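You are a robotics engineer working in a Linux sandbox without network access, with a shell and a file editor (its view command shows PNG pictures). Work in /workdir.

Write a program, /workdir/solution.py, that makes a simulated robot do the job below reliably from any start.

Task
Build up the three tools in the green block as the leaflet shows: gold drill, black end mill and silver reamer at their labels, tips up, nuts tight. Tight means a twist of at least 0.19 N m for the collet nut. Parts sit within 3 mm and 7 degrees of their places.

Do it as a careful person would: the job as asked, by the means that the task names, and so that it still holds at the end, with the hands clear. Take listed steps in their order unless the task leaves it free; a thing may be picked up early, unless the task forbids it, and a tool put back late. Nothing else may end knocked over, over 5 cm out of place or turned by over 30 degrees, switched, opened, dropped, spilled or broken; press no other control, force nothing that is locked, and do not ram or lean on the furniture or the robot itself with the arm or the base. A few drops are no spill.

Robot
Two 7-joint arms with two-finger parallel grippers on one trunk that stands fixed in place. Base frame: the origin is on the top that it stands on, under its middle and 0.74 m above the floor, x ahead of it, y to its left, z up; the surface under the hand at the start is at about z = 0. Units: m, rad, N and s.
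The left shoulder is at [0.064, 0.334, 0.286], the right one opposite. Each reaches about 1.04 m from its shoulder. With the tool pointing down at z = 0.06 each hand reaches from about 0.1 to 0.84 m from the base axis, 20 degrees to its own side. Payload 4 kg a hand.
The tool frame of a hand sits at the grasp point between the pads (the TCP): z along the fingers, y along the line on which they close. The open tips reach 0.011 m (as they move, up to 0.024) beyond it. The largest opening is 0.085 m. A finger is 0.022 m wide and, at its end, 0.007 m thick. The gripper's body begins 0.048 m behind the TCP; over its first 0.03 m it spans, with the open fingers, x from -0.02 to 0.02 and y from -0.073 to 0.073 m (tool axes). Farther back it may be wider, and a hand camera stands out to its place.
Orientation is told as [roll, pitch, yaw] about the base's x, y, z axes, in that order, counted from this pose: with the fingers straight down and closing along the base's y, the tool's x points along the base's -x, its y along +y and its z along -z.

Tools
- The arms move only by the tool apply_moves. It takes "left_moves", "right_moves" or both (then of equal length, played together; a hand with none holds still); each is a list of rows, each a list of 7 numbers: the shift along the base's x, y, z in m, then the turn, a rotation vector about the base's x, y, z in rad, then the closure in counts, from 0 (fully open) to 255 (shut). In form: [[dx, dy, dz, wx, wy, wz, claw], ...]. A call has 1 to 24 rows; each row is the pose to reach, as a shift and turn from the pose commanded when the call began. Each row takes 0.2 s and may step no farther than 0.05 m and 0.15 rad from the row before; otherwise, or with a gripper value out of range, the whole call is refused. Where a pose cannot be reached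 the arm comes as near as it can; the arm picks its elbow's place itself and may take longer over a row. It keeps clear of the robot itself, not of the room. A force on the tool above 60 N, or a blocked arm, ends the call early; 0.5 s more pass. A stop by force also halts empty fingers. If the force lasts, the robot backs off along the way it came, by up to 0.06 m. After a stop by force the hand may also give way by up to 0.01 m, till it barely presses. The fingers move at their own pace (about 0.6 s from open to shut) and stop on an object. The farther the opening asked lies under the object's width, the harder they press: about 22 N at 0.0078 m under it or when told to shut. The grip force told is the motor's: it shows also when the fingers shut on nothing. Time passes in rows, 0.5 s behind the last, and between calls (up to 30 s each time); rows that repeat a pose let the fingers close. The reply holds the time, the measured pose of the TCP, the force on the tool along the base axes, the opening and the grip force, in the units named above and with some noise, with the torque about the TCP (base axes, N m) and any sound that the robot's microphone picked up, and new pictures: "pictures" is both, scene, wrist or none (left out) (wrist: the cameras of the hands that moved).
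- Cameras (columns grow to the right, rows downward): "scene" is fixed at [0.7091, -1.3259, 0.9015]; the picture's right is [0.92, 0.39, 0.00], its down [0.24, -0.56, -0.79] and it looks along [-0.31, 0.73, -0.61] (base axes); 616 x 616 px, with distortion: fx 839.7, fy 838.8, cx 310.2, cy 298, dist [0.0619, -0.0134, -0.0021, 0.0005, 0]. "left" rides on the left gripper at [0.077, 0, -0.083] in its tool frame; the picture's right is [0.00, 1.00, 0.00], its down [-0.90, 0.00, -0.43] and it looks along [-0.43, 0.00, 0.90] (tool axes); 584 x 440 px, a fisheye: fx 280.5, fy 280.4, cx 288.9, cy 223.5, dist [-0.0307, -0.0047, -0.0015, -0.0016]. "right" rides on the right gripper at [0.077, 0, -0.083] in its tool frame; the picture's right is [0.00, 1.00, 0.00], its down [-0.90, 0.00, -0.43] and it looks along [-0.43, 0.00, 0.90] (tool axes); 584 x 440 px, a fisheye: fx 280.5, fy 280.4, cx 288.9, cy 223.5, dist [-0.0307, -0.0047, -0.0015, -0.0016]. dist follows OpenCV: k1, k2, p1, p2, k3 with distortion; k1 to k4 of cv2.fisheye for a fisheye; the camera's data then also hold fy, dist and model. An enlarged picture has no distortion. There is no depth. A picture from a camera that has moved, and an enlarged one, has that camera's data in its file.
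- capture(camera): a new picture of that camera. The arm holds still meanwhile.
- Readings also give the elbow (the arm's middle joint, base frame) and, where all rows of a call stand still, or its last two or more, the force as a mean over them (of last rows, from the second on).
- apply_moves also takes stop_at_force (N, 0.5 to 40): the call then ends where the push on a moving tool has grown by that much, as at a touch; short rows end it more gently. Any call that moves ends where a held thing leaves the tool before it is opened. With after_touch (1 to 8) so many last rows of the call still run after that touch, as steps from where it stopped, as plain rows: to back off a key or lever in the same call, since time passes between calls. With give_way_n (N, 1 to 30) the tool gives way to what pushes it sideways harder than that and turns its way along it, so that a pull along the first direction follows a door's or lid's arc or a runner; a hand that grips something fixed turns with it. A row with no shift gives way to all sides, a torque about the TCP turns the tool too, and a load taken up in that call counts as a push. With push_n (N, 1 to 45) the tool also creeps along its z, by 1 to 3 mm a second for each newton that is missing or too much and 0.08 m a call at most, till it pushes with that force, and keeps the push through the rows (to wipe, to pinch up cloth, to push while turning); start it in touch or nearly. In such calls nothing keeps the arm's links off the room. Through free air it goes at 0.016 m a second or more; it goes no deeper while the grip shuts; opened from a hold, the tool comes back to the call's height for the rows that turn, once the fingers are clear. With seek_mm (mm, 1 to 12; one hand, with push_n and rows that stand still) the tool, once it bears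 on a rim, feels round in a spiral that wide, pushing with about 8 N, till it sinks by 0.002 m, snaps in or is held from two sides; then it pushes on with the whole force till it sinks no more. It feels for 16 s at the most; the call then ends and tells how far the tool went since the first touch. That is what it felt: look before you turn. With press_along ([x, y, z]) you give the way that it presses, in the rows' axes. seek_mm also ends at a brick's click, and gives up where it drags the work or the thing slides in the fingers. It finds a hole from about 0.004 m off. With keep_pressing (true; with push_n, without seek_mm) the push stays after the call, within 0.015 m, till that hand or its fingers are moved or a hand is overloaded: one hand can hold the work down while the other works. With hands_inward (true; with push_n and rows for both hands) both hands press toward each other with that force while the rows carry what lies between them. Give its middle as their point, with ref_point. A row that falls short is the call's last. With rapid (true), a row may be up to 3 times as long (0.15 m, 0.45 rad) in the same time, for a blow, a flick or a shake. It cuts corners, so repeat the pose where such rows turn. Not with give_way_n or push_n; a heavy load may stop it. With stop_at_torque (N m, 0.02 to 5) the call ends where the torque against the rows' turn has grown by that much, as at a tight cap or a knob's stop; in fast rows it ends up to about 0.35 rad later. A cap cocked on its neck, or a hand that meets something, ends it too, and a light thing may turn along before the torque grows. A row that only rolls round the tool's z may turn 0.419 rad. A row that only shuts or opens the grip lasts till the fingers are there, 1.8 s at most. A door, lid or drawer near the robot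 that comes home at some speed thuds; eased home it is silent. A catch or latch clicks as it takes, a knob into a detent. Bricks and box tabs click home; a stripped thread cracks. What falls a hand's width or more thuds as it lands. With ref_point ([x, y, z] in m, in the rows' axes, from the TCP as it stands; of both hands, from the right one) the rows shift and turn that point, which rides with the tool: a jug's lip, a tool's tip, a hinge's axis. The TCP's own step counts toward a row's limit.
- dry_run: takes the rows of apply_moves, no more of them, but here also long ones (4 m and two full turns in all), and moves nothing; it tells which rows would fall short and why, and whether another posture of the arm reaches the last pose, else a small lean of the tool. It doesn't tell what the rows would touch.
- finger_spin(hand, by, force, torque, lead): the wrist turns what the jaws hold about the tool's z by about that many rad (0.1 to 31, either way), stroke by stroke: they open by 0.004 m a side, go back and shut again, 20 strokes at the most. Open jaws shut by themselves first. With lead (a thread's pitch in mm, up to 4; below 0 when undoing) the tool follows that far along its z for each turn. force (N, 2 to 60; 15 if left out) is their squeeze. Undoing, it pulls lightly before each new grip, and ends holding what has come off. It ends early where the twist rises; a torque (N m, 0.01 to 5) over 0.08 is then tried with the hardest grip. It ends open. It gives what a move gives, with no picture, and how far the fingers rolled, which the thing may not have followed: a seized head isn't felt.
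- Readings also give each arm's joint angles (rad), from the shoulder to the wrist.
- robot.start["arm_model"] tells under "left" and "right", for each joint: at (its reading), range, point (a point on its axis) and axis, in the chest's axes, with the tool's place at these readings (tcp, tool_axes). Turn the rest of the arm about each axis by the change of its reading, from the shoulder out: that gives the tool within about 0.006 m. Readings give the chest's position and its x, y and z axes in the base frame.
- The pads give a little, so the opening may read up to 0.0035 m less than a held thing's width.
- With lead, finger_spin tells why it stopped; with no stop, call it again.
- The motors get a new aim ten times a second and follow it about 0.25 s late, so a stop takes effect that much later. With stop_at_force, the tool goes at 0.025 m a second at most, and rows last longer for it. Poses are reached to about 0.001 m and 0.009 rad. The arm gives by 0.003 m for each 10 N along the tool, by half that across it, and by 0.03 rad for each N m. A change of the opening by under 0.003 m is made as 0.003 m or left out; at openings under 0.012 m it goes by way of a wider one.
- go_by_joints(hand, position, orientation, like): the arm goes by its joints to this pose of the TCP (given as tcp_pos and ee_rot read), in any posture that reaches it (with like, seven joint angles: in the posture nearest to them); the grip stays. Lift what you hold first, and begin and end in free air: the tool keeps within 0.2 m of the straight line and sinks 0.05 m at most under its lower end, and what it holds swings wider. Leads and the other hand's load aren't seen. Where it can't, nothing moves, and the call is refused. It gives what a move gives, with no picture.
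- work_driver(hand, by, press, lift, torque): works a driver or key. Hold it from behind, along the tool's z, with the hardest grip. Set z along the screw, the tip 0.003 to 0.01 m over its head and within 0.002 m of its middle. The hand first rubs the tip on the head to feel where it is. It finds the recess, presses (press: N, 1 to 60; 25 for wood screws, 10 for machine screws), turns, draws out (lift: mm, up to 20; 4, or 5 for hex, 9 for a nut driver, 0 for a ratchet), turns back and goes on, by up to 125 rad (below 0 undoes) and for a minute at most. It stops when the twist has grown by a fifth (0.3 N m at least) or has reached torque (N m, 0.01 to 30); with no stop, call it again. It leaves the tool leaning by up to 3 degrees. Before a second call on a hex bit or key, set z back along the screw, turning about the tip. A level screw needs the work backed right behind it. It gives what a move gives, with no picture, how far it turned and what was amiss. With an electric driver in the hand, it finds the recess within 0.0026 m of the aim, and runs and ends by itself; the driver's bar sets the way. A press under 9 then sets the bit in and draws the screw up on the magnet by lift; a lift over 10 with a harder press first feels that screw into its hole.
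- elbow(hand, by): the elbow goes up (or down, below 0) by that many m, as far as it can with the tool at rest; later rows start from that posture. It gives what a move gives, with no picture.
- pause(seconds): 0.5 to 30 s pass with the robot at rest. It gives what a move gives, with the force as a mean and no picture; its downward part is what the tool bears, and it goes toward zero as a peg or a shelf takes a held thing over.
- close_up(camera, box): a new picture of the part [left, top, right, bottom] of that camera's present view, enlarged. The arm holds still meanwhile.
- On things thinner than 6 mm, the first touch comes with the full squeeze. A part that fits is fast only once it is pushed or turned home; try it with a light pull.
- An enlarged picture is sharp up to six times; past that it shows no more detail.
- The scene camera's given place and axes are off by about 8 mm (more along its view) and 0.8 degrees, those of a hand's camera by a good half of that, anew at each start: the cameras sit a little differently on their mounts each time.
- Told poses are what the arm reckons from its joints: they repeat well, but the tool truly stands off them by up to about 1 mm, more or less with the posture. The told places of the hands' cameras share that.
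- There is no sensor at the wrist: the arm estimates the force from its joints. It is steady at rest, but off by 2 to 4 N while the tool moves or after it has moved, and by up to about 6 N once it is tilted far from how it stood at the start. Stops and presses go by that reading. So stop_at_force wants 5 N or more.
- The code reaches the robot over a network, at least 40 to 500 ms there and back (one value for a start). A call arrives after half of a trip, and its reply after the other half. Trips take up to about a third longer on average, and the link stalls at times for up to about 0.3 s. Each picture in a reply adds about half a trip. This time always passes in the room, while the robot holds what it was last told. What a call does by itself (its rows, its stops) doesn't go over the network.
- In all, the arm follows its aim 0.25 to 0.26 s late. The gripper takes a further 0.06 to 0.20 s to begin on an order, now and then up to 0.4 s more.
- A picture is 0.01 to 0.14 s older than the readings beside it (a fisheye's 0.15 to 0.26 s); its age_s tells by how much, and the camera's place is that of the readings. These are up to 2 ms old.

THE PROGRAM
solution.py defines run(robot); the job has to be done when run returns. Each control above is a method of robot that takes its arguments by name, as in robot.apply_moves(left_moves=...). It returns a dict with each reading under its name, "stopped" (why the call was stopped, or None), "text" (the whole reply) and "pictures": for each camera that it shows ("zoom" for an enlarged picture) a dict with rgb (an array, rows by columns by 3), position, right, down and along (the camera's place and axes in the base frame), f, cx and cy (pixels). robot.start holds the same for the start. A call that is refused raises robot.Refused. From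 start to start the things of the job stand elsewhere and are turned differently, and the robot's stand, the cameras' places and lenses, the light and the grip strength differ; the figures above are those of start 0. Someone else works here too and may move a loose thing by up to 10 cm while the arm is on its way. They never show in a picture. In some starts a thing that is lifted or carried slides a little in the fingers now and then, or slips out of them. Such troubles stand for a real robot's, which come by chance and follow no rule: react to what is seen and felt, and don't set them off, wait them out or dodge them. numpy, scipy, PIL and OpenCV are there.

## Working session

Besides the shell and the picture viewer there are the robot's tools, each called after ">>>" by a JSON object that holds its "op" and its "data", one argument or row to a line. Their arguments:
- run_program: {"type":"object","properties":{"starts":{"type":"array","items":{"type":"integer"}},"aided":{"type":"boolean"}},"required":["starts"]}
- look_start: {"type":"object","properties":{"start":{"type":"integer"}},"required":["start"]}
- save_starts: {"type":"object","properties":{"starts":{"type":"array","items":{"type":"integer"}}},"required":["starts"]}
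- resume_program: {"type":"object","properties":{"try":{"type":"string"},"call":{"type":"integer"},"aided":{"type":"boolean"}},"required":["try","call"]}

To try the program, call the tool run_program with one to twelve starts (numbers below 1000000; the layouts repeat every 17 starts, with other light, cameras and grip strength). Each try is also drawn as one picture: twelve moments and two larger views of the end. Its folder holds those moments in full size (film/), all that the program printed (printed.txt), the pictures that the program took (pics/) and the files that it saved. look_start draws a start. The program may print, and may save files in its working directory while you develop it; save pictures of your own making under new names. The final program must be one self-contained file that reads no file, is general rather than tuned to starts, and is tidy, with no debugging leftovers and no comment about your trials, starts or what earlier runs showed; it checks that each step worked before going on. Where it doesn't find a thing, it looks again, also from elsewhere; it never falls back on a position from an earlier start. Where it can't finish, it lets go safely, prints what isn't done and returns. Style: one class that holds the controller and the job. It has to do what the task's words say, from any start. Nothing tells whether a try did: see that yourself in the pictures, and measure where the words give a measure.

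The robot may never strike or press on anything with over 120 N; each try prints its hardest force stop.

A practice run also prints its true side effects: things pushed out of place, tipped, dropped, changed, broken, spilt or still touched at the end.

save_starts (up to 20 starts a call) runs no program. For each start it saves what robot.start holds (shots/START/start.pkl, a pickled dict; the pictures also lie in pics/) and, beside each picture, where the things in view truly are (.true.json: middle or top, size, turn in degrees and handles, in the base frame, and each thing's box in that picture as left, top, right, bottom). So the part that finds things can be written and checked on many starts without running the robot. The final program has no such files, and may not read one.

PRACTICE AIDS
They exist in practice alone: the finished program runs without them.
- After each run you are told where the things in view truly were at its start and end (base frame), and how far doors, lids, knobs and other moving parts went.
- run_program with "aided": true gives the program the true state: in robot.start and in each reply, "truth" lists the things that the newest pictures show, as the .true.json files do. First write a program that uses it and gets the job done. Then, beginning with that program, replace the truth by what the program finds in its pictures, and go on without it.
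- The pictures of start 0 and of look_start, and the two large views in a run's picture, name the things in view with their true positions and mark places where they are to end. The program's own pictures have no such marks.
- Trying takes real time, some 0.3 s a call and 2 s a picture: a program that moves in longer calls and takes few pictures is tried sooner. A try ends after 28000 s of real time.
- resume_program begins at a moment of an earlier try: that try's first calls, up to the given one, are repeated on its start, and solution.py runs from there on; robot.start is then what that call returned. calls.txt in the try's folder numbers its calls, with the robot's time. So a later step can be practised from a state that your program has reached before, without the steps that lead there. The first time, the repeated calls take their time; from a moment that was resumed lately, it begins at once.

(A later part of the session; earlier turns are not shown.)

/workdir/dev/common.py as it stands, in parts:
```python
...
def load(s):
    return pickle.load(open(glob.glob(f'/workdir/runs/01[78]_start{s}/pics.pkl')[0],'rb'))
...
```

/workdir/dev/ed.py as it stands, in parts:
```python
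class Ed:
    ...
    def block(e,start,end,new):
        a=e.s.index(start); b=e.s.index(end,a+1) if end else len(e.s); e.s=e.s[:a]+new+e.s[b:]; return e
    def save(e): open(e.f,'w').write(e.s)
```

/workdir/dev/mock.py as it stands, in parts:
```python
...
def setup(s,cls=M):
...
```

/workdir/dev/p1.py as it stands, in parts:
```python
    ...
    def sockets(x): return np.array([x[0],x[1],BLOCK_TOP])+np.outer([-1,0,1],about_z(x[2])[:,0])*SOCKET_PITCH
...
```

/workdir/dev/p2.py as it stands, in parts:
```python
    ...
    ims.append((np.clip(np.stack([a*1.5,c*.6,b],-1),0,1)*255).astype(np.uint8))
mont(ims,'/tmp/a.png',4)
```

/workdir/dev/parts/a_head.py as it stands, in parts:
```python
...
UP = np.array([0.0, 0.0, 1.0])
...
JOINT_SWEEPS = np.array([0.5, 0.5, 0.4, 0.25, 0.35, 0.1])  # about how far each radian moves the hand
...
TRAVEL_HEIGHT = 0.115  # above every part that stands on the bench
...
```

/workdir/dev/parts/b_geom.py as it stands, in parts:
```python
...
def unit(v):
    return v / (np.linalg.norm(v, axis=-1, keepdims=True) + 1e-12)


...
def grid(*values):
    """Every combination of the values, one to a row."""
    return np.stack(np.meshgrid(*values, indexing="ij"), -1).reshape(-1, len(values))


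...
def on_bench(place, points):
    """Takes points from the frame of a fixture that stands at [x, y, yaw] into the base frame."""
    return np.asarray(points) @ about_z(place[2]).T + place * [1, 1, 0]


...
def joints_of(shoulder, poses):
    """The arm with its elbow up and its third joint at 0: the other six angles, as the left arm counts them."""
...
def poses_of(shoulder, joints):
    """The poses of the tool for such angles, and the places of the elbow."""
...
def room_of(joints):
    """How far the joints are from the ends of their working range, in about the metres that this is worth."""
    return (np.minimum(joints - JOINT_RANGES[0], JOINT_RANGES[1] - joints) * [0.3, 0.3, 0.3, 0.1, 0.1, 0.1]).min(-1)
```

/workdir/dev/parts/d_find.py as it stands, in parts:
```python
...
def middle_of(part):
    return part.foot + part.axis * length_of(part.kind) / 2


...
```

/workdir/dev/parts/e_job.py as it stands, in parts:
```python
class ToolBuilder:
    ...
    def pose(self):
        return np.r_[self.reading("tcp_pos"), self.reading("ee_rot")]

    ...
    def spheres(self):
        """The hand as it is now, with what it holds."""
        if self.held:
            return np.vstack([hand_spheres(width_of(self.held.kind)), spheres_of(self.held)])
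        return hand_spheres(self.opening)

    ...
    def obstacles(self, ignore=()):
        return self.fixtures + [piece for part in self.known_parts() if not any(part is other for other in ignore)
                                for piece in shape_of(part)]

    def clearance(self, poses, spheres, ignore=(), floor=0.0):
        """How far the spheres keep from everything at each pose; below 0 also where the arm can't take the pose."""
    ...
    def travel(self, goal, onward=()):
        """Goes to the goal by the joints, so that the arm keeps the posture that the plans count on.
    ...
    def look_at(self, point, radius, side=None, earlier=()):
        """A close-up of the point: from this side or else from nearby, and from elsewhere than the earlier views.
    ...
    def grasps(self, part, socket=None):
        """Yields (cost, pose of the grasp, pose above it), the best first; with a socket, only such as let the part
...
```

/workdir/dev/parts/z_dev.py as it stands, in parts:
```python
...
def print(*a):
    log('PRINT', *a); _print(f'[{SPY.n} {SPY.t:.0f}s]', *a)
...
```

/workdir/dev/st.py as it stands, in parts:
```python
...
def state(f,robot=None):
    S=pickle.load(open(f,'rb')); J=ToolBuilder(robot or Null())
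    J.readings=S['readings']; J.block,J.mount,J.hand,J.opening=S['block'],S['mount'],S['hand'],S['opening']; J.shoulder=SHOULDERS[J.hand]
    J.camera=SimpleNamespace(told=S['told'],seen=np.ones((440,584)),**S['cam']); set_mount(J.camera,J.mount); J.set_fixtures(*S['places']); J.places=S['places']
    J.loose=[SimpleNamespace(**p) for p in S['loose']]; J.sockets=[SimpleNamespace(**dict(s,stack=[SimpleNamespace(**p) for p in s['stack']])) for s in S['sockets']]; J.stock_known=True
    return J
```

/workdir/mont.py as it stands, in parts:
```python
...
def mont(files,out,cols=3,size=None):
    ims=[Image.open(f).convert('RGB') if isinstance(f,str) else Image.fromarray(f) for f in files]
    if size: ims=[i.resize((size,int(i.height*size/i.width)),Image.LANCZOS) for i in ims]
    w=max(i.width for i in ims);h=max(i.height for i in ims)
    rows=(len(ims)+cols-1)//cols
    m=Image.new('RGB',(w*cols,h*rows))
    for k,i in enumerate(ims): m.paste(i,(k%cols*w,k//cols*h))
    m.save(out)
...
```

```bash
cd /workdir/dev; cat st.py mock.py common.py q3.py ed.py; ls ../runs | tail -20; cat ../mont.py
```

```text
from common import *
class Null:
    Refused=KeyError; start={}
def state(f,robot=None):
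    S=pickle.load(open(f,'rb')); J=ToolBuilder(robot or Null())
    J.readings=S['readings']; J.block,J.mount,J.hand,J.opening=S['block'],S['mount'],S['hand'],S['opening']; J.shoulder=SHOULDERS[J.hand]
    J.camera=SimpleNamespace(told=S['told'],seen=np.ones((440,584)),**S['cam']); set_mount(J.camera,J.mount); J.set_fixtures(*S['places']); J.places=S['places']
    J.loose=[SimpleNamespace(**p) for p in S['loose']]; J.sockets=[SimpleNamespace(**dict(s,stack=[SimpleNamespace(**p) for p in s['stack']])) for s in S['sockets']]; J.stock_known=True
    return J
"""kinematic mock: planner feasibility"""
from common import *
import json
LOOK=int(os.environ.get("LOOK",0))
cal=pickle.load(open('cal.pkl','rb')); fix=pickle.load(open('fix.pkl','rb'))
HEAD={(4,'chuck'):[-135],(5,'collet'):[40],(16,'collet'):[-44],(10,'chuck'):[-93]}
def head(s,t):
    if s==9: return -2 if t['yaw']==85 else 44
    return HEAD[s,NAME[t['name']]][0]
def true_parts(s):
    P=[]
    for t in truths(load(s)):
        if t['name'] not in NAME: continue
        k=NAME[t['name']]; tilt=np.radians(t['tilt']); ax=about_z(np.radians(head(s,t)))@[np.sin(tilt),0,np.cos(tilt)] if t['tilt']>5 else UP
        c=np.array(t['centre'])
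        c[2]=min(KINDS[k].rests,key=lambda r:abs(r[0]-tilt))[1]+(0.024 if c[2]>.03 and k!='chuck' else 0)
        p=make_part(k,c-ax*length_of(k)/2,ax,0.018 if k in LABELS else 0.)
        if t['tilt']<5: p.slot=about_z(np.radians(t['yaw']))[:,0]
        else: p.slot=frame_along(ax,UP)@about_z(np.random.default_rng(s).uniform(0,3))[:,0]
        p.score=1; P.append(p)
    return P
class Refused(Exception): pass
class Bot:
    Refused=Refused
    def __init__(b,s): b.start=pickle.load(open(f'/workdir/shots/{s}/start.pkl','rb')); b.t=0; b.n=0; b.log=[]
    def dry_run(b,**k): return {'text':'every row'}
    def elbow(b,**k): return {}
    def go_by_joints(b,hand,position,orientation,like):
        b.t+=2.5; b.n+=1; b.g=getattr(b,'g',0)+1
        return {hand+'_tcp_pos':position,hand+'_ee_rot':orientation,'stopped':None}
    def apply_moves(b,**k):
        J=b.J; rows=np.array(k[J.hand+'_moves']); p=J.pose(); assert 1<=len(rows)<=24
        st=np.diff(rows[:,:3],axis=0,prepend=[[0,0,0]]); R=Rotation.from_rotvec(np.vstack([[0,0,0],rows[:,3:6]])); dr=(R[1:]*R[:-1].inv())
        rv=dr.as_rotvec(); z=tool_axes(p)[:,2]; roll=np.linalg.norm(np.cross(rv,z),axis=1)<1e-3
        if np.linalg.norm(st,axis=1).max()>.05 or (dr.magnitude()>np.where(roll,.419,.15)).any(): raise Refused(f'step {np.linalg.norm(st,axis=1).max()} {dr.magnitude().max()}')
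        A=R[-1].as_matrix()@tool_axes(p); e=Rotation.from_matrix(A@FINGERS_DOWN).as_euler('xyz')
        b.t+=.2*len(rows)+.7+(np.linalg.norm(st,axis=1).sum()/.025 if 'stop_at_force' in k else 0); b.n+=1
        w=FULL_OPENING-rows[-1,6]*METRES_PER_COUNT
        if rows[-1,6]>250: w=J.mockw
        return {J.hand+'_tcp_pos':p[:3]+rows[-1,:3],J.hand+'_ee_rot':e,J.hand+'_gripper_width':w,'stopped':None,J.hand+'_torque':[0,0,0.3*(rows[-1,6]>250)]}
import common
common.refine=lambda part,*a,**k: copy(part)
common.find_slots=lambda c,v: c.slot
common.fit_in_hand=lambda p,v,a: p
class M(ToolBuilder):
    def close_up(J,point,r):
        px,d=J.pixel_of(point)
        if not(20<px[0]<564 and 20<px[1]<420): print('      out of view',px)
        return None
    def sighting(J,name,socket,h):
        p=make_part(name,J.axis_of(socket)+(KINDS[name].seat if len(socket.stack)<4 else .102)*UP); p.score=1; return p
    def take(J,part,socket=None):
        J.mockw=width_of(part.kind)
        if not super().take(part,socket): return False
        P=J.taken_from
        J.note+=' '+f'{part.kind} at {middle_of(part)[:2].round(2)} tilt {np.degrees(np.arccos(part.axis[2])):.0f} rp {np.degrees(P[3:5]).round()} lean {np.degrees(np.arctan2(J.held.axis[0],-J.held.axis[2])):.0f} gap {1e3*J.clearance(P[None],hand_spheres(J.mockw+PLAY))[0]:.1f}'
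        return True
    def come_over(J,socket):
        if not super().come_over(socket): return False
        r=J.placings(J.held,socket,J.pose()[5:])[0]; sl=tool_axes(r[0])@J.held.slot
        J.note2=f" drop {1e3*(J.foot_height(r[0])-KINDS[J.held.kind].seat):.1f} room {room_of(joints_of(J.shoulder,r[0])):.3f}"+(f" slot {np.degrees(wrap(np.arctan2(sl[1],sl[0])-J.block[2],np.pi)):.0f}" if J.held.kind=='chuck' else '')
        return True
def setup(s,cls=M):
    b=Bot(s); J=cls(b); b.J=J; J.block=cal[s][:3]; J.hand='left' if J.block[1]>0 else 'right'; J.shoulder=SHOULDERS[J.hand]
    J.camera=make_view(b.start['pictures'][J.hand]); (eye,axes),pose=J.camera.told,J.pose(); J.camera.told=(eye-pose[:3])@tool_axes(pose),axes@tool_axes(pose); set_mount(J.camera,J.mount)
    F=fix[s]; leaflet=F['leaflet']; wall=np.r_[(leaflet+about_z(J.block[2])@[0,0.35,0])[:2],J.block[2]]
    J.tops=[(J.block,PLATE),(F['collet stand'],PARTS_STAND)]
    J.fixtures=J.robot_shapes()+[slab(p,z) for p,z in J.tops]+[slab(J.block,BLOCK),slab(J.block,(2*SOCKET_PITCH+.06,.016,BLOCK[2]+KEY_HEIGHT)),slab(F['blue holder stand'],CHUCK_STAND),slope(leaflet,LEAFLET[0]+.02),slab(wall,(3,.2,2))]
    J.loose=true_parts(s); J.stock_known=True
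    for so in J.sockets: so.cutter=list(LABELS)[round(so.x/SOCKET_PITCH)+1]
    return J
if __name__=='__main__':
  for s in [int(a) for a in sys.argv[1:]] or STARTS:
    J=setup(s); print('== start',s,J.hand); t0=time.time()
    for p in J.loose*LOOK:
        try: J.look_at(middle_of(p),.06)
        except RuntimeError as e: print('  look',p.kind,p.foot,e)
    print('  looks: sim',round(J.robot.t),'cpu',round(time.time()-t0))
    for step in ("chuck","collet","cutter","nut"):
        for so in J.sockets:
            t0=time.time(); s0=J.robot.t; J.note=J.note2=''
            try:
                J.persist(J.install,so.cutter if step=='cutter' else step,so)
                if step=='nut': st=J.strokes(so)[0]; J.note2+=f' stroke lean {np.degrees(st[0,4]):.0f} n {len(st)}'; J.tighten(so)
                print(f'  {so.x:+.2f}',J.note,J.note2,f'[sim {J.robot.t-s0:.0f} cpu {time.time()-t0:.1f}]')
            except (RuntimeError,Refused) as e:
                print(f'  {so.x:+.2f} FAIL',step,e,J.note,J.note2); k=so.cutter if step=='cutter' else step
                if len(so.stack)<=("chuck","collet","cutter","nut").index(step): so.stack.append(make_part(k,J.axis_of(so)+KINDS[k].seat*UP))
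                J.held=None; J.back_off()
    print('  total sim',round(J.robot.t),'calls',J.robot.n,'gos',J.robot.g,flush=True)
import sys,pickle,time,glob,os; sys.path.insert(0,'/workdir')
from mont import mont
for f in sorted(glob.glob('/workdir/dev/parts/[a-e]_*.py')): exec(compile(open(f).read(),f,'exec'))
np.set_printoptions(precision=4,suppress=True,linewidth=170)
def load(s):
    return pickle.load(open(glob.glob(f'/workdir/runs/01[78]_start{s}/pics.pkl')[0],'rb'))
def view_of(P,mount=np.zeros(6)):
    hand=()
    if 'pose' in P:
        sp=hand_spheres(P.get('width',0.0853)); hand=np.c_[P['pose'][:3]+sp[:,:3]@tool_axes(P['pose']).T,sp[:,3]]
    v=make_view(P,mount,hand); v.tag=P.get('tag'); return v
def truths(Ps):
    T={}
    for P in Ps:
        for t in P.get('truth') or []: T[(t['name'],*np.round(t['centre'],2))]=t
    return list(T.values())
STARTS=[1,2,3,4,5,6,7,9,10,12,13,16]
NAME={'collet chuck':'chuck','collet':'collet','collet nut':'nut','twist drill':'drill','end mill':'mill','reamer':'reamer'}
def draw(v,parts,im=None):
    im=v.rgb.copy() if im is None else im
    for p in parts:
        sight=unit(v.eye-p.foot-p.axis*length_of(p.kind)*.7); st=int(round(np.degrees(np.arccos(sight@p.axis))/4))
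        X=contours(p.kind,p.hidden,64)[st][0]@frame_along(p.axis,sight).T+p.foot
        for k,u in enumerate(project(v,X)): cv2.circle(im,(int(u[0]*16),int(u[1]*16)),20,(255,0,0) if k<64 else (0,255,255),-1,cv2.LINE_AA,4)
    return im
def loadv(f):
    P=pickle.load(open(f,'rb')); P['rgb']=cv2.imdecode(P['rgb'],cv2.IMREAD_UNCHANGED); v=view_of(P,P['mount']); v.P=P; return v
from st import *
for f in ('../runs/024_start0/state_0058.pkl','../runs/024_start7/state_0081.pkl'):
    J=state(f); J.opening=.043
    p=min([p for p in J.loose if p.kind=='chuck'],key=lambda part: next(J.grasps(part,J.sockets[0]),[np.inf])[0])
    _,g,ab=next(J.grasps(p,J.sockets[0]))
    sp=J.spheres(); P=np.array([J.pose(),ab]); print(P, joints_of(J.shoulder,P), J.clearance(P,sp,floor=.1), room_of(joints_of(J.shoulder,P)))
    t=time.time(); print(len(J.route(ab)),time.time()-t)
class Ed:
    def __init__(e,f): e.f='/workdir/dev/'+f; e.s=open(e.f).read()
    def rep(e,a,b):
        assert e.s.count(a)>=1,a
        e.s=e.s.replace(a,b); return e
    def block(e,start,end,new):
        a=e.s.index(start); b=e.s.index(end,a+1) if end else len(e.s); e.s=e.s[:a]+new+e.s[b:]; return e
    def save(e): open(e.f,'w').write(e.s)
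018_start2
018_start3
018_start4
018_start5
018_start6
018_start7
018_start9
019_start1
020_start1
021_start1
023_start1
023_start3
024_start0
024_start10
024_start2
024_start4
024_start5
024_start6
024_start7
024_start9
import sys
from PIL import Image
def mont(files,out,cols=3,size=None):
    ims=[Image.open(f).convert('RGB') if isinstance(f,str) else Image.fromarray(f) for f in files]
    if size: ims=[i.resize((size,int(i.height*size/i.width)),Image.LANCZOS) for i in ims]
    w=max(i.width for i in ims);h=max(i.height for i in ims)
    rows=(len(ims)+cols-1)//cols
    m=Image.new('RGB',(w*cols,h*rows))
    for k,i in enumerate(ims): m.paste(i,(k%cols*w,k//cols*h))
    m.save(out)
if __name__=='__main__':
    mont(sys.argv[4:],sys.argv[1],int(sys.argv[2]),int(sys.argv[3]) or None)
```

View /workdir/start0/pics/000_scene.png

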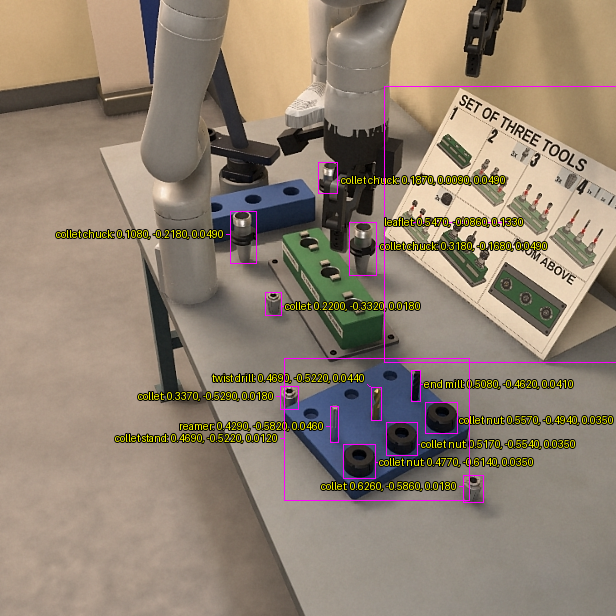

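```bash
cd /workdir/runs; for d in 023_* 024_*; do echo "== $d"; grep -n -E "PRINT|thud|left the tool|REFUSED" $d/log.txt | cut -c1-60,200-420 | head -30; done 2>&1 | cut -c1-260 | head -150
```

```text
== 023_start1
177:[177 330s 457r] PRINT Once more: the mill does not go in
186:[187 344s 483r] PRINT Once more: the mill does not go in
193:[194 370s 534r] PRINT Once more: the mill does not go in
202:[204 398s 591r] PRINT Once more: the mill does not go in
209:[211 423s 642r] PRINT Once more: the mill does not go in
216:[218 449s 693r] PRINT Once more: the mill does not go in
292:[287 570s 880r] PRINT Once more: the fingers touched som
299:[293 575s 888r] PRINT Once more: the nut is no longer wh
358:[353 707s 1092r] PRINT The three tools are built and the
361:[355 710s 1094r] PRINT real 1094 pics 88 MB 241
== 023_start3
189:[189 397s 539r] PRINT Once more: the mill does not go in
267:[262 554s 764r] PRINT Once more: the nut sits too high.
330:[322 666s 930r] PRINT The three tools are built and thei
333:[324 669s 932r] PRINT real 932 pics 75 MB 236
== 024_start0
52:[59 111s 225r] PRINT Once more: the chuck is out of reach
60:[62 144s 282r] PRINT Once more: the chuck is out of reach
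68:[65 177s 342r] PRINT Once more: the chuck is out of reach
76:[68 209s 399r] PRINT Once more: the chuck is out of reach
84:[71 241s 461r] PRINT Once more: the chuck is out of reach
92:[74 274s 521r] PRINT Once more: the chuck is out of reach
100:[77 306s 574r] PRINT Once more: the chuck is out of reac
108:[80 338s 636r] PRINT Stopped: the chuck is out of reach.
109:[80 338s 636r] PRINT Not done for the mill: chuck, colle
110:[80 338s 636r] PRINT Not done for the drill: chuck, coll
111:[80 338s 636r] PRINT Not done for the reamer: chuck, col
115:[83 368s 658r] PRINT real 658 pics 30 MB 241
== 024_start10
50:[65 130s 202r] REFUSED go_by_joints it found no way there
51:[66 130s 202r] REFUSED go_by_joints it found no way there
52:[67 130s 203r] REFUSED go_by_joints it found no way there
53:[68 130s 203r] REFUSED go_by_joints it found no way there
54:[69 130s 205r] REFUSED go_by_joints it found no way there
56:[70 130s 206r] REFUSED go_by_joints it found no way there
57:[71 130s 206r] REFUSED go_by_joints it found no way there
58:[72 130s 207r] REFUSED go_by_joints it found no way there
59:[73 130s 207r] REFUSED go_by_joints it found no way there
60:[74 130s 207r] REFUSED go_by_joints it found no way there
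119:[120 224s 328r] PRINT Once more: the fingers did not get
126:[126 231s 335r] PRINT Once more: the chuck is no longer 
166:[172 331s 452r] REFUSED go_by_joints it found no way the
169:[175 334s 458r] REFUSED go_by_joints it found no way the
170:[176 334s 458r] REFUSED go_by_joints it found no way the
171:[177 334s 459r] REFUSED go_by_joints it found no way the
172:[178 334s 459r] REFUSED go_by_joints it found no way the
173:[179 334s 461r] REFUSED go_by_joints it found no way the
198:[197 389s 547r] PRINT Once more: the chuck could not be 
205:[203 399s 559r] PRINT Once more: the chuck is no longer 
243:[247 487s 664r] REFUSED go_by_joints it found no way the
244:[248 487s 665r] REFUSED go_by_joints it found no way the
246:[250 490s 667r] REFUSED go_by_joints it found no way the
247:[251 490s 667r] REFUSED go_by_joints it found no way the
248:[252 490s 667r] REFUSED go_by_joints it found no way the
250:[253 490s 668r] REFUSED go_by_joints it found no way the
251:[254 490s 668r] REFUSED go_by_joints it found no way the
252:[255 490s 669r] REFUSED go_by_joints it found no way the
253:[256 490s 669r] REFUSED go_by_joints it found no way the
254:[257 490s 671r] REFUSED go_by_joints it found no way the
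== 024_start2
88:[93 159s 261r] PRINT Once more: the chuck sits too high.
110:[111 187s 304r] PRINT Once more: the chuck sits too high
119:[120 198s 320r]     apply 10  [ 0.264  -0.2391  0.1776] the held thing left the tool; the commanded pose is now the measured one
121:[120 198s 320r] PRINT Once more: the chuck has slipped o
165:[170 289s 440r] REFUSED go_by_joints it found no way the
166:[171 289s 442r] REFUSED go_by_joints it found no way the
167:[172 289s 443r] REFUSED go_by_joints it found no way the
169:[174 294s 448r] REFUSED go_by_joints it found no way the
170:[175 294s 448r] REFUSED go_by_joints it found no way the
172:[176 294s 472r] REFUSED go_by_joints it found no way the
173:[177 294s 472r] REFUSED go_by_joints it found no way the
174:[178 294s 474r] REFUSED go_by_joints it found no way the
175:[179 294s 474r] REFUSED go_by_joints it found no way the
178:[183 314s 483r] REFUSED go_by_joints it found no way the
179:[184 314s 487r] REFUSED go_by_joints it found no way the
180:[185 314s 487r] REFUSED go_by_joints it found no way the
181:[186 314s 487r] REFUSED go_by_joints it found no way the
195:[199 376s 589r] REFUSED go_by_joints it found no way the
197:[201 388s 602r] REFUSED go_by_joints it found no way the
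199:[203 391s 609r] REFUSED go_by_joints it found no way the
219:[228 476s 723r] REFUSED go_by_joints it found no way the
221:[230 479s 725r] REFUSED go_by_joints it found no way the
222:[231 479s 725r] REFUSED go_by_joints it found no way the
223:[232 479s 725r] REFUSED go_by_joints it found no way the
224:[233 479s 725r] REFUSED go_by_joints it found no way the
253:[265 539s 814r] REFUSED go_by_joints it found no way the
254:[266 539s 815r] REFUSED go_by_joints it found no way the
255:[267 539s 815r] REFUSED go_by_joints it found no way the
256:[268 539s 815r] REFUSED go_by_joints it found no way the
257:[269 539s 815r] REFUSED go_by_joints it found no way the
== 024_start4
42:[56 106s 174r] REFUSED go_by_joints it found no way there
44:[58 112s 185r] REFUSED go_by_joints it found no way there
45:[59 112s 185r] REFUSED go_by_joints it found no way there
47:[61 121s 194r] REFUSED go_by_joints it found no way there
94:[97 201s 305r] PRINT Once more: the chuck sits too high.
121:[117 234s 351r] REFUSED go_by_joints it found no way the
135:[126 250s 368r] PRINT Once more: there is no room to put
137:[127 251s 370r] PRINT Once more: there is no room to put
139:[128 252s 371r] PRINT Once more: there is no room to put
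141:[129 253s 373r] PRINT Once more: there is no room to put
143:[130 254s 374r] PRINT Once more: there is no room to put
145:[131 255s 375r] PRINT Once more: there is no room to put
147:[132 256s 377r] PRINT Once more: there is no room to put
149:[133 257s 378r] PRINT Stopped: there is no room to put t
150:[133 257s 378r] PRINT Not done for the mill: collet, cut
151:[133 257s 378r] PRINT Not done for the drill: collet, cu
152:[133 257s 378r] PRINT Not done for the reamer: chuck, co
158:[138 272s 394r] PRINT real 394 pics 44 MB 255
== 024_start5
177:[167 389s 555r] PRINT Once more: the collet could not be
332:[295 648s 950r] PRINT The three tools are built and thei
335:[297 652s 953r] PRINT real 953 pics 86 MB 241
== 024_start6
60:[69 131s 208r]     go_by 0 off 165.3 dq 0.86 [ 0.2629 -0.(right hand): the held thing left the tool; the commanded pose is now the measured one
61:[69 131s 208r] PRINT Once more: the chuck has slipped out
145:[150 298s 423r] PRINT Once more: the chuck sits too high
188:[186 373s 530r] PRINT Once more: the chuck sits too high
208:[202 397s 564r] PRINT Once more: the chuck does not go i
215:[208 408s 579r] PRINT Once more: the chuck does not go i
222:[214 418s 594r] PRINT Once more: the chuck does not go i
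229:[220 429s 609r] PRINT Once more: the chuck does not go i
236:[226 440s 624r] PRINT Once more: the chuck does not go i
243:[232 450s 640r] PRINT Once more: the chuck does not go i
250:[238 461s 655r] PRINT Stopped: the chuck does not go in.
251:[238 461s 655r] PRINT Not done for the mill: collet, cut
252:[238 461s 655r] PRINT Not done for the drill: collet, cu
253:[238 461s 655r] PRINT Not done for the reamer: chuck, co
259:[243 480s 677r] PRINT real 677 pics 77 MB 261
== 024_start7
48:[63 113s 188r] REFUSED go_by_joints it found no way there
49:[64 113s 189r] REFUSED go_by_joints it found no way there
50:[65 113s 191r] REFUSED go_by_joints it found no way there
51:[66 113s 193r] REFUSED go_by_joints it found no way there
52:[67 113s 193r] REFUSED go_by_joints it found no way there
54:[68 113s 194r] REFUSED go_by_joints it found no way there
55:[69 113s 196r] REFUSED go_by_joints it found no way there
56:[70 113s 196r] REFUSED go_by_joints it found no way there
57:[71 113s 196r] REFUSED go_by_joints it found no way there
58:[72 113s 198r] REFUSED go_by_joints it found no way there
60:[73 113s 201r] REFUSED go_by_joints it found no way there
61:[74 113s 204r] REFUSED go_by_joints it found no way there
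62:[75 113s 206r] REFUSED go_by_joints it found no way there
63:[76 113s 209r] REFUSED go_by_joints it found no way there
64:[77 113s 211r] REFUSED go_by_joints it found no way there
66:[78 113s 212r] REFUSED go_by_joints it found no way there
67:[79 113s 212r] REFUSED go_by_joints it found no way there
77:[82 122s 260r] PRINT Once more: the chuck is out of reach
84:[84 154s 320r] PRINT Once more: the chuck is out of reach
```

```bash
cd /workdir/runs; ls 024_start5 | head -30; cat 024_start5/printed.txt | tail -20; sed -n 1,400p 024_start5/log.txt | grep -n "=====" ; du -sh /workdir/runs; df -h /workdir | tail -1
```

```text
calls.txt
film
film.png
log.txt
o_0032_insp.jpg
o_0035_insp.jpg
o_0037_insp.jpg
o_0040_insp.jpg
o_0042_insp.jpg
o_0044_insp.jpg
o_0046_insp.jpg
o_0048_insp.jpg
o_0050_insp.jpg
o_0052_insp.jpg
o_0054_insp.jpg
o_0058_none.jpg
o_0062_none.jpg
o_0065_insp.jpg
o_0070_hover.jpg
o_0074_held.jpg
o_0077_held.jpg
o_0084_sight.jpg
o_0088_hover.jpg
o_0092_held.jpg
o_0096_held.jpg
o_0101_sight.jpg
o_0105_hover.jpg
o_0109_held.jpg
o_0112_held.jpg
o_0117_sight.jpg
[167 389s] Once more: the collet could not be taken as it lay.
[295 648s] The three tools are built and their nuts are tight.
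[297 652s] real 953 pics 86 MB 241
2:[1 0s 2r] ===== take_stock []
51:[65 149s 237r] ===== install ['chuck', 0.0]
73:[84 189s 291r] ===== install ['chuck', -0.095]
94:[101 227s 343r] ===== install ['chuck', 0.095]
114:[117 264s 389r] ===== install ['collet', 0.0]
136:[135 302s 438r] ===== install ['collet', -0.095]
157:[152 337s 484r] ===== install ['collet', 0.095]
205:[192 442s 625r] ===== install ['mill', 0.0]
226:[209 476s 666r] ===== install ['drill', -0.095]
246:[225 508s 708r] ===== install ['reamer', 0.095]
267:[242 540s 762r] ===== install ['nut', 0.0]
289:[260 577s 828r] ===== install ['nut', -0.095]
311:[278 613s 890r] ===== install ['nut', 0.095]
1.7G	/workdir/runs
/dev/vda        252G  3.3G   78G   4% /
```

```bash
cd /workdir/runs; sed -n 60,72p 024_start10/calls.txt | cut -c1-400; sed -n 40,64p 024_start10/log.txt | cut -c1-300; grep -h REFUSED 02[34]*/log.txt | cut -d' ' -f4- | sort | uniq -c
```

```text
60 119.1 s go_by_joints
61 122.0 s go_by_joints
62 124.8 s go_by_joints
63 127.1 s go_by_joints
64 129.5 s go_by_joints
65 134.5 s go_by_joints
66 137.4 s go_by_joints
67 137.6 s close_up
68 140.4 s apply_moves
69 145.0 s go_by_joints
70 145.3 s dry_run
71 145.5 s close_up
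72 147.3 s apply_moves
[54 104s 168r]     go_by 0 off 0.2 dq 0.01 [ 0.4445 -0.6795  0.1485] [-0.002 -0.182  2.618] F [-1.   0.1  1.1] Tz -0.11 w 0.0851 0.1 q [-0.72  0.76  0.    1.26  0.03  1.3   0.18] 
[55 104s 170r] inspect ['collet'] [ 0.4422 -0.678   0.0175] -> collet mid [ 0.4416 -0.6771  0.0175] tilt 0.0 score 0.44 ERR [-0.4 -0.1 -0.5] true tilt 0 [('collet', 0.44), ('collet', 0.21), ('collet', 0.21)]
[56 108s 174r]     go_by 0 off 0.7 dq 0.01 [ 0.532  -0.3866  0.1338] [ 0.003 -0.178 -3.14 ] F [-0.4  2.  -0.2] Tz 0.02 w 0.0851 0.1 q [-0.11  0.69  0.    1.46  0.02  1.17  0.1 ] 
[58 112s 180r]     go_by 0 off 0.3 dq 0.02 [ 0.5385 -0.375   0.1339] [-0.002 -0.173  2.098] F [-1.   0.1  1.4] Tz -0.14 w 0.0851 0.0 q [-0.17  0.65  0.02  1.53 -0.16  1.08 -0.78] 
[59 112s 183r] inspect ['chuck', 'collet'] [ 0.5458 -0.3873  0.039 ] -> NOTHING [('chuck', 0.2), ('chuck', 0.17), ('chuck', 0.15)]
[60 119s 192r]     go_by 0 off 0.6 dq 0.02 [ 0.3274 -0.1696  0.2073] [ 0.15   0.008 -3.122] F [0.8 0.  0.6] Tz 0.03 w 0.0851 0.0 q [ 0.64  0.2  -0.02  2.    0.15  1.03 -0.73] 
[61 122s 195r]     go_by 0 off 0.4 dq 0.04 [ 0.1412 -0.0234  0.2126] [-0.157 -0.525 -3.045] F [-1.4  1.7  0.2] Tz 0.04 w 0.0851 0.1 q [ 0.82  0.31 -0.04  1.99 -0.5   1.18 -0.52] 
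[62 125s 197r]     go_by 0 off 0.6 dq 0.05 [-0.0006  0.1132  0.3036] [-0.755 -0.937 -2.688] F [-2.5  3.1 -0.5] Tz 0.11 w 0.0851 0.1 q [ 1.    0.43 -0.05  1.98 -1.16  1.31 -0.3 ] 
[63 127s 199r]     go_by 0 off 0.3 dq 0.01 [-0.056   0.1081  0.2326] [-0.525 -0.316 -2.08 ] F [1.4 0.1 1. ] Tz 0.04 w 0.0851 0.0 q [ 1.44  0.44  0.01  1.73 -0.67  1.15 -0.11] 
[64 130s 202r]     go_by 0 off 0.5 dq 0.00 [-0.1216  0.1916  0.248 ] [-0.143  0.228 -1.347] F [-1.  -1.6  1.1] Tz -0.09 w 0.0851 0.0 q [ 1.83  0.46  0.    1.49 -0.17  0.96  0.06] 
[65 130s 202r] REFUSED go_by_joints it found no way there; nothing moved
[66 130s 202r] REFUSED go_by_joints it found no way there; nothing moved
[67 130s 203r] REFUSED go_by_joints it found no way there; nothing moved
[68 130s 203r] REFUSED go_by_joints it found no way there; nothing moved
[69 130s 205r] REFUSED go_by_joints it found no way there; nothing moved
[69 130s 205r] inspect ['chuck', 'collet'] [-0.1153  0.0128  0.015 ] -> NOTHING []
[70 130s 206r] REFUSED go_by_joints it found no way there; nothing moved
[71 130s 206r] REFUSED go_by_joints it found no way there; nothing moved
[72 130s 207r] REFUSED go_by_joints it found no way there; nothing moved
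[73 130s 207r] REFUSED go_by_joints it found no way there; nothing moved
[74 130s 207r] REFUSED go_by_joints it found no way there; nothing moved
[74 130s 207r] inspect ['chuck', 'collet'] [-0.075   0.0106  0.015 ] -> NOTHING []
[75 134s 209r]     go_by 0 off 0.9 dq 0.03 [0.1449 0.1898 0.2564] [-0.021  0.342 -1.758] F [-1.7  0.5  0.5] Tz -0.12 w 0.0851 0.0 q [ 1.37  0.34 -0.03  1.68 -0.01  0.78 -0.01] 
[76 137s 213r]     go_by 0 off 0.6 dq 0.07 [ 0.1036 -0.1658  0.1461] [-0.004 -0.171 -1.833] F [-0.4 -2.3  0. ] Tz -0.03 w 0.0851 0.1 q [ 1.24  0.09 -0.06  2.42  0.    0.8   0.  ] 
[77 137s 215r] inspect ['chuck', 'collet'] [ 0.1029 -0.1679  0.015 ] -> chuck mid [ 0.1109 -0.1813  0.0218] tilt 73.0 score 0.45 ERR [-0.1 -0.3 -0.2] true tilt 73 [('chuck', 0.45), ('chuck', 0.31), ('chuck', 0.21)]
    226 REFUSED go_by_joints it found no way there; nothing moved
```

```bash
cd /workdir/dev; python3 q3.py; tail -25 ../runs/021_start1/printed.txt | cut -c1-250; python3 - <<'E'
import json,glob
f=glob.glob('/workdir/shots/0/pics/*scene*.true.json')[0]; print(json.dumps(json.load(open(f)))[:1500])
E
```

```text
[[ 0.6293 -0.5861  0.1478  0.003  -0.176   3.136 ]
 [ 0.1863  0.0085  0.1368 -0.     -0.     -1.4638]] [[ 0.3889  1.0389  0.6819 -0.0683  1.5831 -0.3788]
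 [-1.2136  0.3645  2.0409  0.      0.7361 -0.4642]] [0.0245 0.015 ] [0.0337 0.0586]
0 2.1003966331481934
[[-0.0652 -0.0766  0.2173 -0.001  -0.349   1.569 ]
 [ 0.5868  0.3586  0.1368 -0.     -0.     -2.8601]] [[ 1.8113  0.6032  1.3747 -0.0802  1.5039 -0.2195]
 [-0.0542  0.6728  1.4653  0.      1.0035 -0.2273]] [0.0294 0.015 ] [0.0416 0.0854]
0 2.274968385696411
[72 104s] The three tools are built and their nuts are tight.
{"time_s": 0.0, "things": [{"name": "collet chuck", "centre": [0.187, 0.009, 0.049], "size": [0.043, 0.046, 0.098], "yaw": -23.0, "tilt": 0, "foot_top_z": [0.0, 0.098], "box": [318, 162, 337, 193]}, {"name": "collet", "centre": [0.22, -0.332, 0.018], "size": [0.025, 0.025, 0.035], "yaw": 100.0, "tilt": 0, "foot_top_z": [0.0, 0.035], "box": [265, 292, 281, 315]}, {"name": "twist drill", "centre": [0.469, -0.522, 0.044], "size": [0.01, 0.01, 0.076], "yaw": -34.0, "tilt": 0, "foot_top_z": [0.006, 0.082], "box": [371, 387, 381, 420]}, {"name": "collet chuck", "centre": [0.318, -0.168, 0.049], "size": [0.043, 0.046, 0.098], "yaw": -52.0, "tilt": 0, "foot_top_z": [0.0, 0.098], "box": [349, 222, 376, 275]}, {"name": "collet", "centre": [0.626, -0.586, 0.018], "size": [0.025, 0.025, 0.035], "yaw": 29.0, "tilt": 0, "foot_top_z": [0.0, 0.035], "box": [463, 475, 483, 502]}, {"name": "end mill", "centre": [0.508, -0.462, 0.041], "size": [0.01, 0.01, 0.07], "yaw": -34.0, "tilt": 0, "foot_top_z": [0.006, 0.076], "box": [411, 370, 420, 401]}, {"name": "collet chuck", "centre": [0.108, -0.218, 0.049], "size": [0.043, 0.046, 0.098], "yaw": -8.0, "tilt": 0, "foot_top_z": [0.0, 0.098], "box": [230, 211, 256, 263]}, {"name": "collet", "centre": [0.337, -0.529, 0.018], "size": [0.025, 0.025, 0.035], "yaw": -154.0, "tilt": 0, "foot_top_z": [0.0, 0.035], "box": [280, 386, 298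, 409]}, {"name": "reamer", "centre": [0.429, -0.582, 0.046], "size": [0.01, 0.01, 0.08], "yaw": -34.0, "tilt": 0, "foot_top_
```

```bash
cd /workdir/dev; cat > q4.py <<'E'
from st import *
import matplotlib; matplotlib.use('Agg'); import matplotlib.pyplot as plt
fig,ax=plt.subplots(1,2,figsize=(14,7))
for a,f in zip(ax,('../runs/024_start0/state_0058.pkl','../runs/024_start7/state_0081.pkl')):
    J=state(f); J.opening=.043
    p=min([p for p in J.loose if p.kind=='chuck'],key=lambda part: next(J.grasps(part,J.sockets[0]),[np.inf])[0])
    _,g,ab=next(J.grasps(p,J.sockets[0]))
    sp=J.spheres(); P=np.array([J.pose(),ab]); E=joints_of(J.shoulder,P)
    line=np.linspace(*E,20); path=poses_of(J.shoulder,line)[0]
    print(np.c_[path[:,:3],J.clearance(path,sp,floor=.1)]); print(J.places)
    G=grid(np.arange(-.3,.9,.01),np.arange(-.8,.8,.01),[0])
    for z,c in((.02,'g'),(.15,'b'),(.3,'r'),(.45,'m')):
        d=np.min([o(G+z*UP) for o in J.obstacles()],0); a.plot(*G[d<0,:2].T,c+'.',ms=3-4*z)
    a.plot(*path[:,:2].T,'k-'); a.set_aspect(1); a.plot(*J.shoulder[:2],'ko')
plt.savefig('/tmp/a.png',dpi=70)
E
python3 q4.py
```

```text
Traceback (most recent call last):
  File "/workdir/dev/q4.py", line 2, in <module>
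    import matplotlib; matplotlib.use('Agg'); import matplotlib.pyplot as plt
    ^^^^^^^^^^^^^^^^^
ModuleNotFoundError: No module named 'matplotlib'
```

```bash
cd /workdir/dev; cat > plan.py <<'E'
from st import *
def plan(J,paths=(),name=None):
    xs,ys=np.arange(.9,-.3,-.003),np.arange(.8,-.8,-.003); G=grid(xs,ys,[0]); im=np.full((len(xs),len(ys),3),255,np.uint8)
    for z,c in((.004,(200,200,200)),(.02,(0,160,0)),(.09,(0,200,200)),(.15,(0,0,255)),(.3,(255,0,0)),(.45,(255,0,255))):
        d=np.min([o(G+z*UP) for o in J.obstacles()],0).reshape(len(xs),-1); m=np.uint8(d<0)
        if z>.1: m=m-cv2.erode(m,np.ones((3,3)))
        im[m>0]=c
    px=lambda p:np.int32(np.c_[(.8-p[:,1])/.003,(.9-p[:,0])/.003])
    for p in paths: cv2.polylines(im,[px(p)],False,(0,0,0),1); cv2.circle(im,tuple(map(int,px(p)[0])),3,(0,0,0),-1)
    return im
E
cat > q4.py <<'E'
from plan import *
ims=[]
for f in ('../runs/024_start0/state_0058.pkl','../runs/024_start7/state_0081.pkl'):
    J=state(f); J.opening=.043
    p=min([p for p in J.loose if p.kind=='chuck'],key=lambda part: next(J.grasps(part,J.sockets[0]),[np.inf])[0])
    _,g,ab=next(J.grasps(p,J.sockets[0]))
    sp=J.spheres(); P=np.array([J.pose(),ab]); E=joints_of(J.shoulder,P)
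    line=np.linspace(*E,14); path=poses_of(J.shoulder,line)[0]
    print(np.c_[path[:,:3],J.clearance(path,sp,floor=.1)]); print(J.places)
    ims.append(plan(J,[path]))
mont(ims,'/tmp/a.png',2)
E
python3 q4.py
```

```text
[[ 0.6293 -0.5861  0.1478  0.0245]
 [ 0.6466 -0.5098  0.1493  0.0262]
 [ 0.6522 -0.4328  0.1504  0.0274]
 [ 0.6462 -0.3572  0.1511  0.0282]
 [ 0.6291 -0.2847  0.1515  0.0285]
 [ 0.6017 -0.2173  0.1514 -0.0083]
 [ 0.5652 -0.1564  0.1509 -0.0354]
 [ 0.5208 -0.1035  0.1501 -0.0601]
 [ 0.4702 -0.0596  0.1488 -0.1235]
 [ 0.4151 -0.0255  0.1472 -0.1   ]
 [ 0.3573 -0.0017  0.1451 -0.0382]
 [ 0.2987  0.0117  0.1427  0.0123]
 [ 0.2411  0.0149  0.1399  0.018 ]
 [ 0.1863  0.0085  0.1368  0.015 ]]
(array([ 0.4697, -0.5204,  5.6967]), array([ 0.0695, -0.0989,  8.6387]), array([ 0.4917, -0.163 ,  5.6786]))
[[-0.0652 -0.0766  0.2173  0.0294]
 [-0.0046 -0.0984  0.2097  0.0536]
 [ 0.0597 -0.1111  0.2024  0.0746]
 [ 0.1263 -0.114   0.1952  0.0558]
 [ 0.1936 -0.1068  0.1884  0.0502]
 [ 0.2601 -0.0894  0.1817 -0.009 ]
 [ 0.3243 -0.0617  0.1752 -0.0418]
 [ 0.3845 -0.0243  0.169  -0.0813]
 [ 0.4393  0.0224  0.1631 -0.0639]
 [ 0.4872  0.0775  0.1573 -0.0367]
 [ 0.5269  0.14    0.1518 -0.0355]
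 [ 0.5574  0.2086  0.1466 -0.0051]
 [ 0.5776  0.282   0.1416  0.0195]
 [ 0.5868  0.3586  0.1368  0.015 ]]
(array([0.097 , 0.1286, 6.9949]), array([0.4654, 0.493 , 7.0634]), array([0.3916, 0.1035, 3.9027]))
```

View /tmp/a.png

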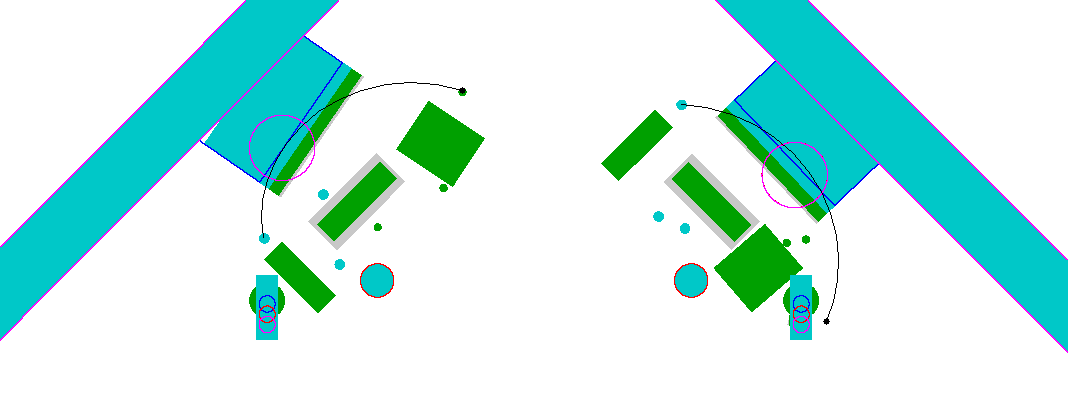

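```bash
cd /workdir/dev; python3 - <<'E'
from ed import Ed
Ed('parts/e_job.py').block("    def route(self, goal):","    def travel(",'''    def waypoints(self, ends, spheres):
        """Postures with the hand in free air over the bench, those nearest to the way between the ends first."""
        random, count = np.random.default_rng(0), 600
        between = ends[0] + random.uniform(-0.2, 1.2, (count, 6)).clip(0, 1) * (ends[1] - ends[0])
        places = on_bench(self.block, random.uniform([-0.45, -0.25, 0.15], [0.45, 0.1, 0.4], (count, 3)))
        poses = poses_of(self.shoulder, between)[0]
        poses[:, 3:5] *= random.uniform(-0.5, 1.5, (count, 1)).clip(0, 1)
        joints = joints_of(self.shoulder, np.c_[places, poses[:, 3:]])
        joints[:, 5] = between[:, 5] + random.normal(0, 0.5, count)
        joints = joints[self.clearance(poses_of(self.shoulder, joints)[0], spheres, floor=TRAVEL_HEIGHT) > 0.015]
        return joints[np.argsort(np.linalg.norm((joints[:, None] - ends) * JOINT_SWEEPS, axis=-1).sum(1))]

    def route(self, goal):
        """The joint angles at the corners of a free way to the goal; none if there is no way.
        If there is no direct one, straight legs branch out from both ends until they meet."""
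        spheres, floor = self.spheres(), TRAVEL_HEIGHT - 0.015
        poses = np.array([self.pose(), goal])
        ends, margins = joints_of(self.shoulder, poses), self.clearance(poses, spheres, floor=floor) - 0.002

        def advance(start, end):
            line = np.linspace(start, end, int(np.linalg.norm((end - start) * JOINT_SWEEPS) / 0.012) + 2)
            path = poses_of(self.shoulder, line)[0]
            needed = (margins + 0.1 * np.linalg.norm(path[:, None, :3] - poses[:, :3], axis=-1)).min(1)
            blocked = self.clearance(path, spheres, floor=floor) < np.minimum(needed, 0.012)
            return line[int(0.7 * blocked.argmax())] if blocked.any() else end

        if np.array_equal(advance(*ends), ends[1]):
            return list(ends)
        trees = [[[end]] for end in ends]
        for attempt, target in enumerate(self.waypoints(ends, spheres)):
            for tree in trees[::(-1) ** attempt]:
                chain = min(tree, key=lambda chain: np.linalg.norm((chain[-1] - target) * JOINT_SWEEPS))
                target = advance(chain[-1], target)
                tree.append([*chain, target])
            if trees[0][-1][-1] is trees[1][-1][-1]:
                corners = trees[0][-1] + trees[1][-1][-2::-1]
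                for first, corner in enumerate(corners):
                    del corners[first + 1:next((last for last in range(len(corners) - 1, first + 1, -1)
                                                if advance(corner, corners[last]) is corners[last]), 0)]
                return corners
        return []

''').save()
E
cat > q5.py <<'E'
from plan import *
import mock
def setpose(J,p): J.readings[J.hand+'_tcp_pos']=p[:3]; J.readings[J.hand+'_ee_rot']=p[3:]
for s in [int(a) for a in sys.argv[1:]]:
    J=mock.setup(s); J.opening=.043; r=np.random.default_rng(s); G=[]
    J.travel=lambda p,o=(): G.append(p) or True
    for p in J.loose:
        for k in range(2): J.look_at(middle_of(p),.06,side=unit(r.normal([0,0,1],.5)))
        gs=[g[2] for g in islice(J.grasps(p,J.sockets[0]),60)]
        G+= [gs[0],gs[r.integers(len(gs))]] if gs else []
    T=[];N=[];bad=0
    for k in range(60):
        a,b=r.choice(len(G),2,False); setpose(J,G[a]); t=time.time(); c=J.route(G[b]); T.append(time.time()-t); N.append(len(c))
        if not c: print('  fail',G[a],G[b],J.clearance(np.array([G[a],G[b]]),J.spheres(),floor=.1), room_of(joints_of(J.shoulder,np.array([G[a],G[b]]))))
    print(s,'time',np.mean(T).round(2),np.max(T).round(2),np.bincount(N),len(J.waypoints(joints_of(J.shoulder,np.array(G[:2])),J.spheres())),flush=True)
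E
python3 q3.py; (python3 q5.py 1 2 3 4 5 6 > /tmp/o1 &  python3 q5.py 7 9 10 12 13 16 > /tmp/o2; wait); cat /tmp/o1 /tmp/o2
```

```text
[[ 0.6293 -0.5861  0.1478  0.003  -0.176   3.136 ]
 [ 0.1863  0.0085  0.1368 -0.     -0.     -1.4638]] [[ 0.3889  1.0389  0.6819 -0.0683  1.5831 -0.3788]
 [-1.2136  0.3645  2.0409  0.      0.7361 -0.4642]] [0.0245 0.015 ] [0.0337 0.0586]
5 0.8545870780944824
[[-0.0652 -0.0766  0.2173 -0.001  -0.349   1.569 ]
 [ 0.5868  0.3586  0.1368 -0.     -0.     -2.8601]] [[ 1.8113  0.6032  1.3747 -0.0802  1.5039 -0.2195]
 [-0.0542  0.6728  1.4653  0.      1.0035 -0.2273]] [0.0294 0.015 ] [0.0416 0.0854]
7 1.8441240787506104
      out of view [418.4508  14.9351]
      out of view [418.4508  14.9351]
      out of view [494.6293   4.3389]
      out of view [494.6293   4.3389]
1 time 0.28 2.48 [ 0  0 27 28  4  1] 267
      out of view [524.041    4.5564]
      out of view [524.041    4.5564]
      out of view [573.383   98.2854]
      out of view [573.383   98.2854]
2 time 0.12 1.2 [ 0  0 33 23  3  1] 466
      out of view [180.1695  -5.9983]
      out of view [180.1695  -5.9983]
      out of view [42.9621  8.1955]
      out of view [42.9621  8.1955]
      out of view [236.5927   6.4566]
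      out of view [236.5927   6.4566]
      out of view [124.9667   2.5668]
      out of view [124.9667   2.5668]
      out of view [ 63.9079 -22.105 ]
      out of view [ 63.9079 -22.105 ]
      out of view [ 58.9428 -24.9219]
      out of view [ 58.9428 -24.9219]
      out of view [38.5906  3.2746]
      out of view [38.5906  3.2746]
  fail [ 0.449   0.241   0.1368 -0.      0.      2.4958] [-0.1031  0.0346  0.1767  0.      0.8727  3.4034] [0.015  0.0332] [0.0637 0.0058]
3 time 0.4 6.42 [ 1  0 30 11 12  6] 391
      out of view [453.057  -38.3659]
      out of view [453.057  -38.3659]
      out of view [442.5077 -29.885 ]
      out of view [442.5077 -29.885 ]
      out of view [403.1246 -18.8478]
      out of view [403.1246 -18.8478]
4 time 0.07 0.94 [ 0  0 39 21] 410
      out of view [565.6797  61.1408]
      out of view [565.6797  61.1408]
5 time 0.11 0.98 [ 0  0 37 20  1  2] 421
      out of view [462.4269   5.7432]
      out of view [462.4269   5.7432]
      out of view [577.139   63.9806]
      out of view [577.139   63.9806]
6 time 0.1 0.68 [ 0  0 26 29  4  1] 416
      out of view [ 99.1213 -63.1083]
      out of view [ 99.1213 -63.1083]
      out of view [54.3918  7.4149]
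      out of view [54.3918  7.4149]
      out of view [142.3139  19.4221]
      out of view [142.3139  19.4221]
      out of view [19.0931 70.9728]
      out of view [19.0931 70.9728]
      out of view [ 78.5014 -24.2811]
      out of view [ 78.5014 -24.2811]
      out of view [ 73.4132 -29.6931]
      out of view [ 73.4132 -29.6931]
      out of view [50.2518 -0.9893]
      out of view [50.2518 -0.9893]
7 time 0.19 1.24 [ 0  0 22 26 10  1  1] 337
      out of view [431.4815  -7.5853]
      out of view [431.4815  -7.5853]
9 time 0.22 2.72 [ 0  0 27 23  8  2] 457
      out of view [380.43   -11.0254]
      out of view [380.43   -11.0254]
      out of view [445.7303  -7.0979]
      out of view [445.7303  -7.0979]
10 time 0.04 0.51 [ 0  0 47 13] 434
12 time 0.07 1.08 [ 0  0 45 12  2  0  1] 399
      out of view [458.9228 -32.9656]
      out of view [458.9228 -32.9656]
13 time 0.21 2.57 [ 0  0 39 18  2  0  1] 400
      out of view [232.7168 -13.9795]
      out of view [232.7168 -13.9795]
      out of view [301.6667  -0.8444]
      out of view [301.6667  -0.8444]
      out of view [71.3586 12.5872]
      out of view [71.3586 12.5872]
      out of view [ 97.019  -18.7389]
      out of view [ 97.019  -18.7389]
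      out of view [ 90.6975 -27.2291]
      out of view [ 90.6975 -27.2291]
      out of view [65.9268  1.6071]
      out of view [65.9268  1.6071]
16 time 0.16 1.59 [ 0  0 25 32  2  1] 450
```

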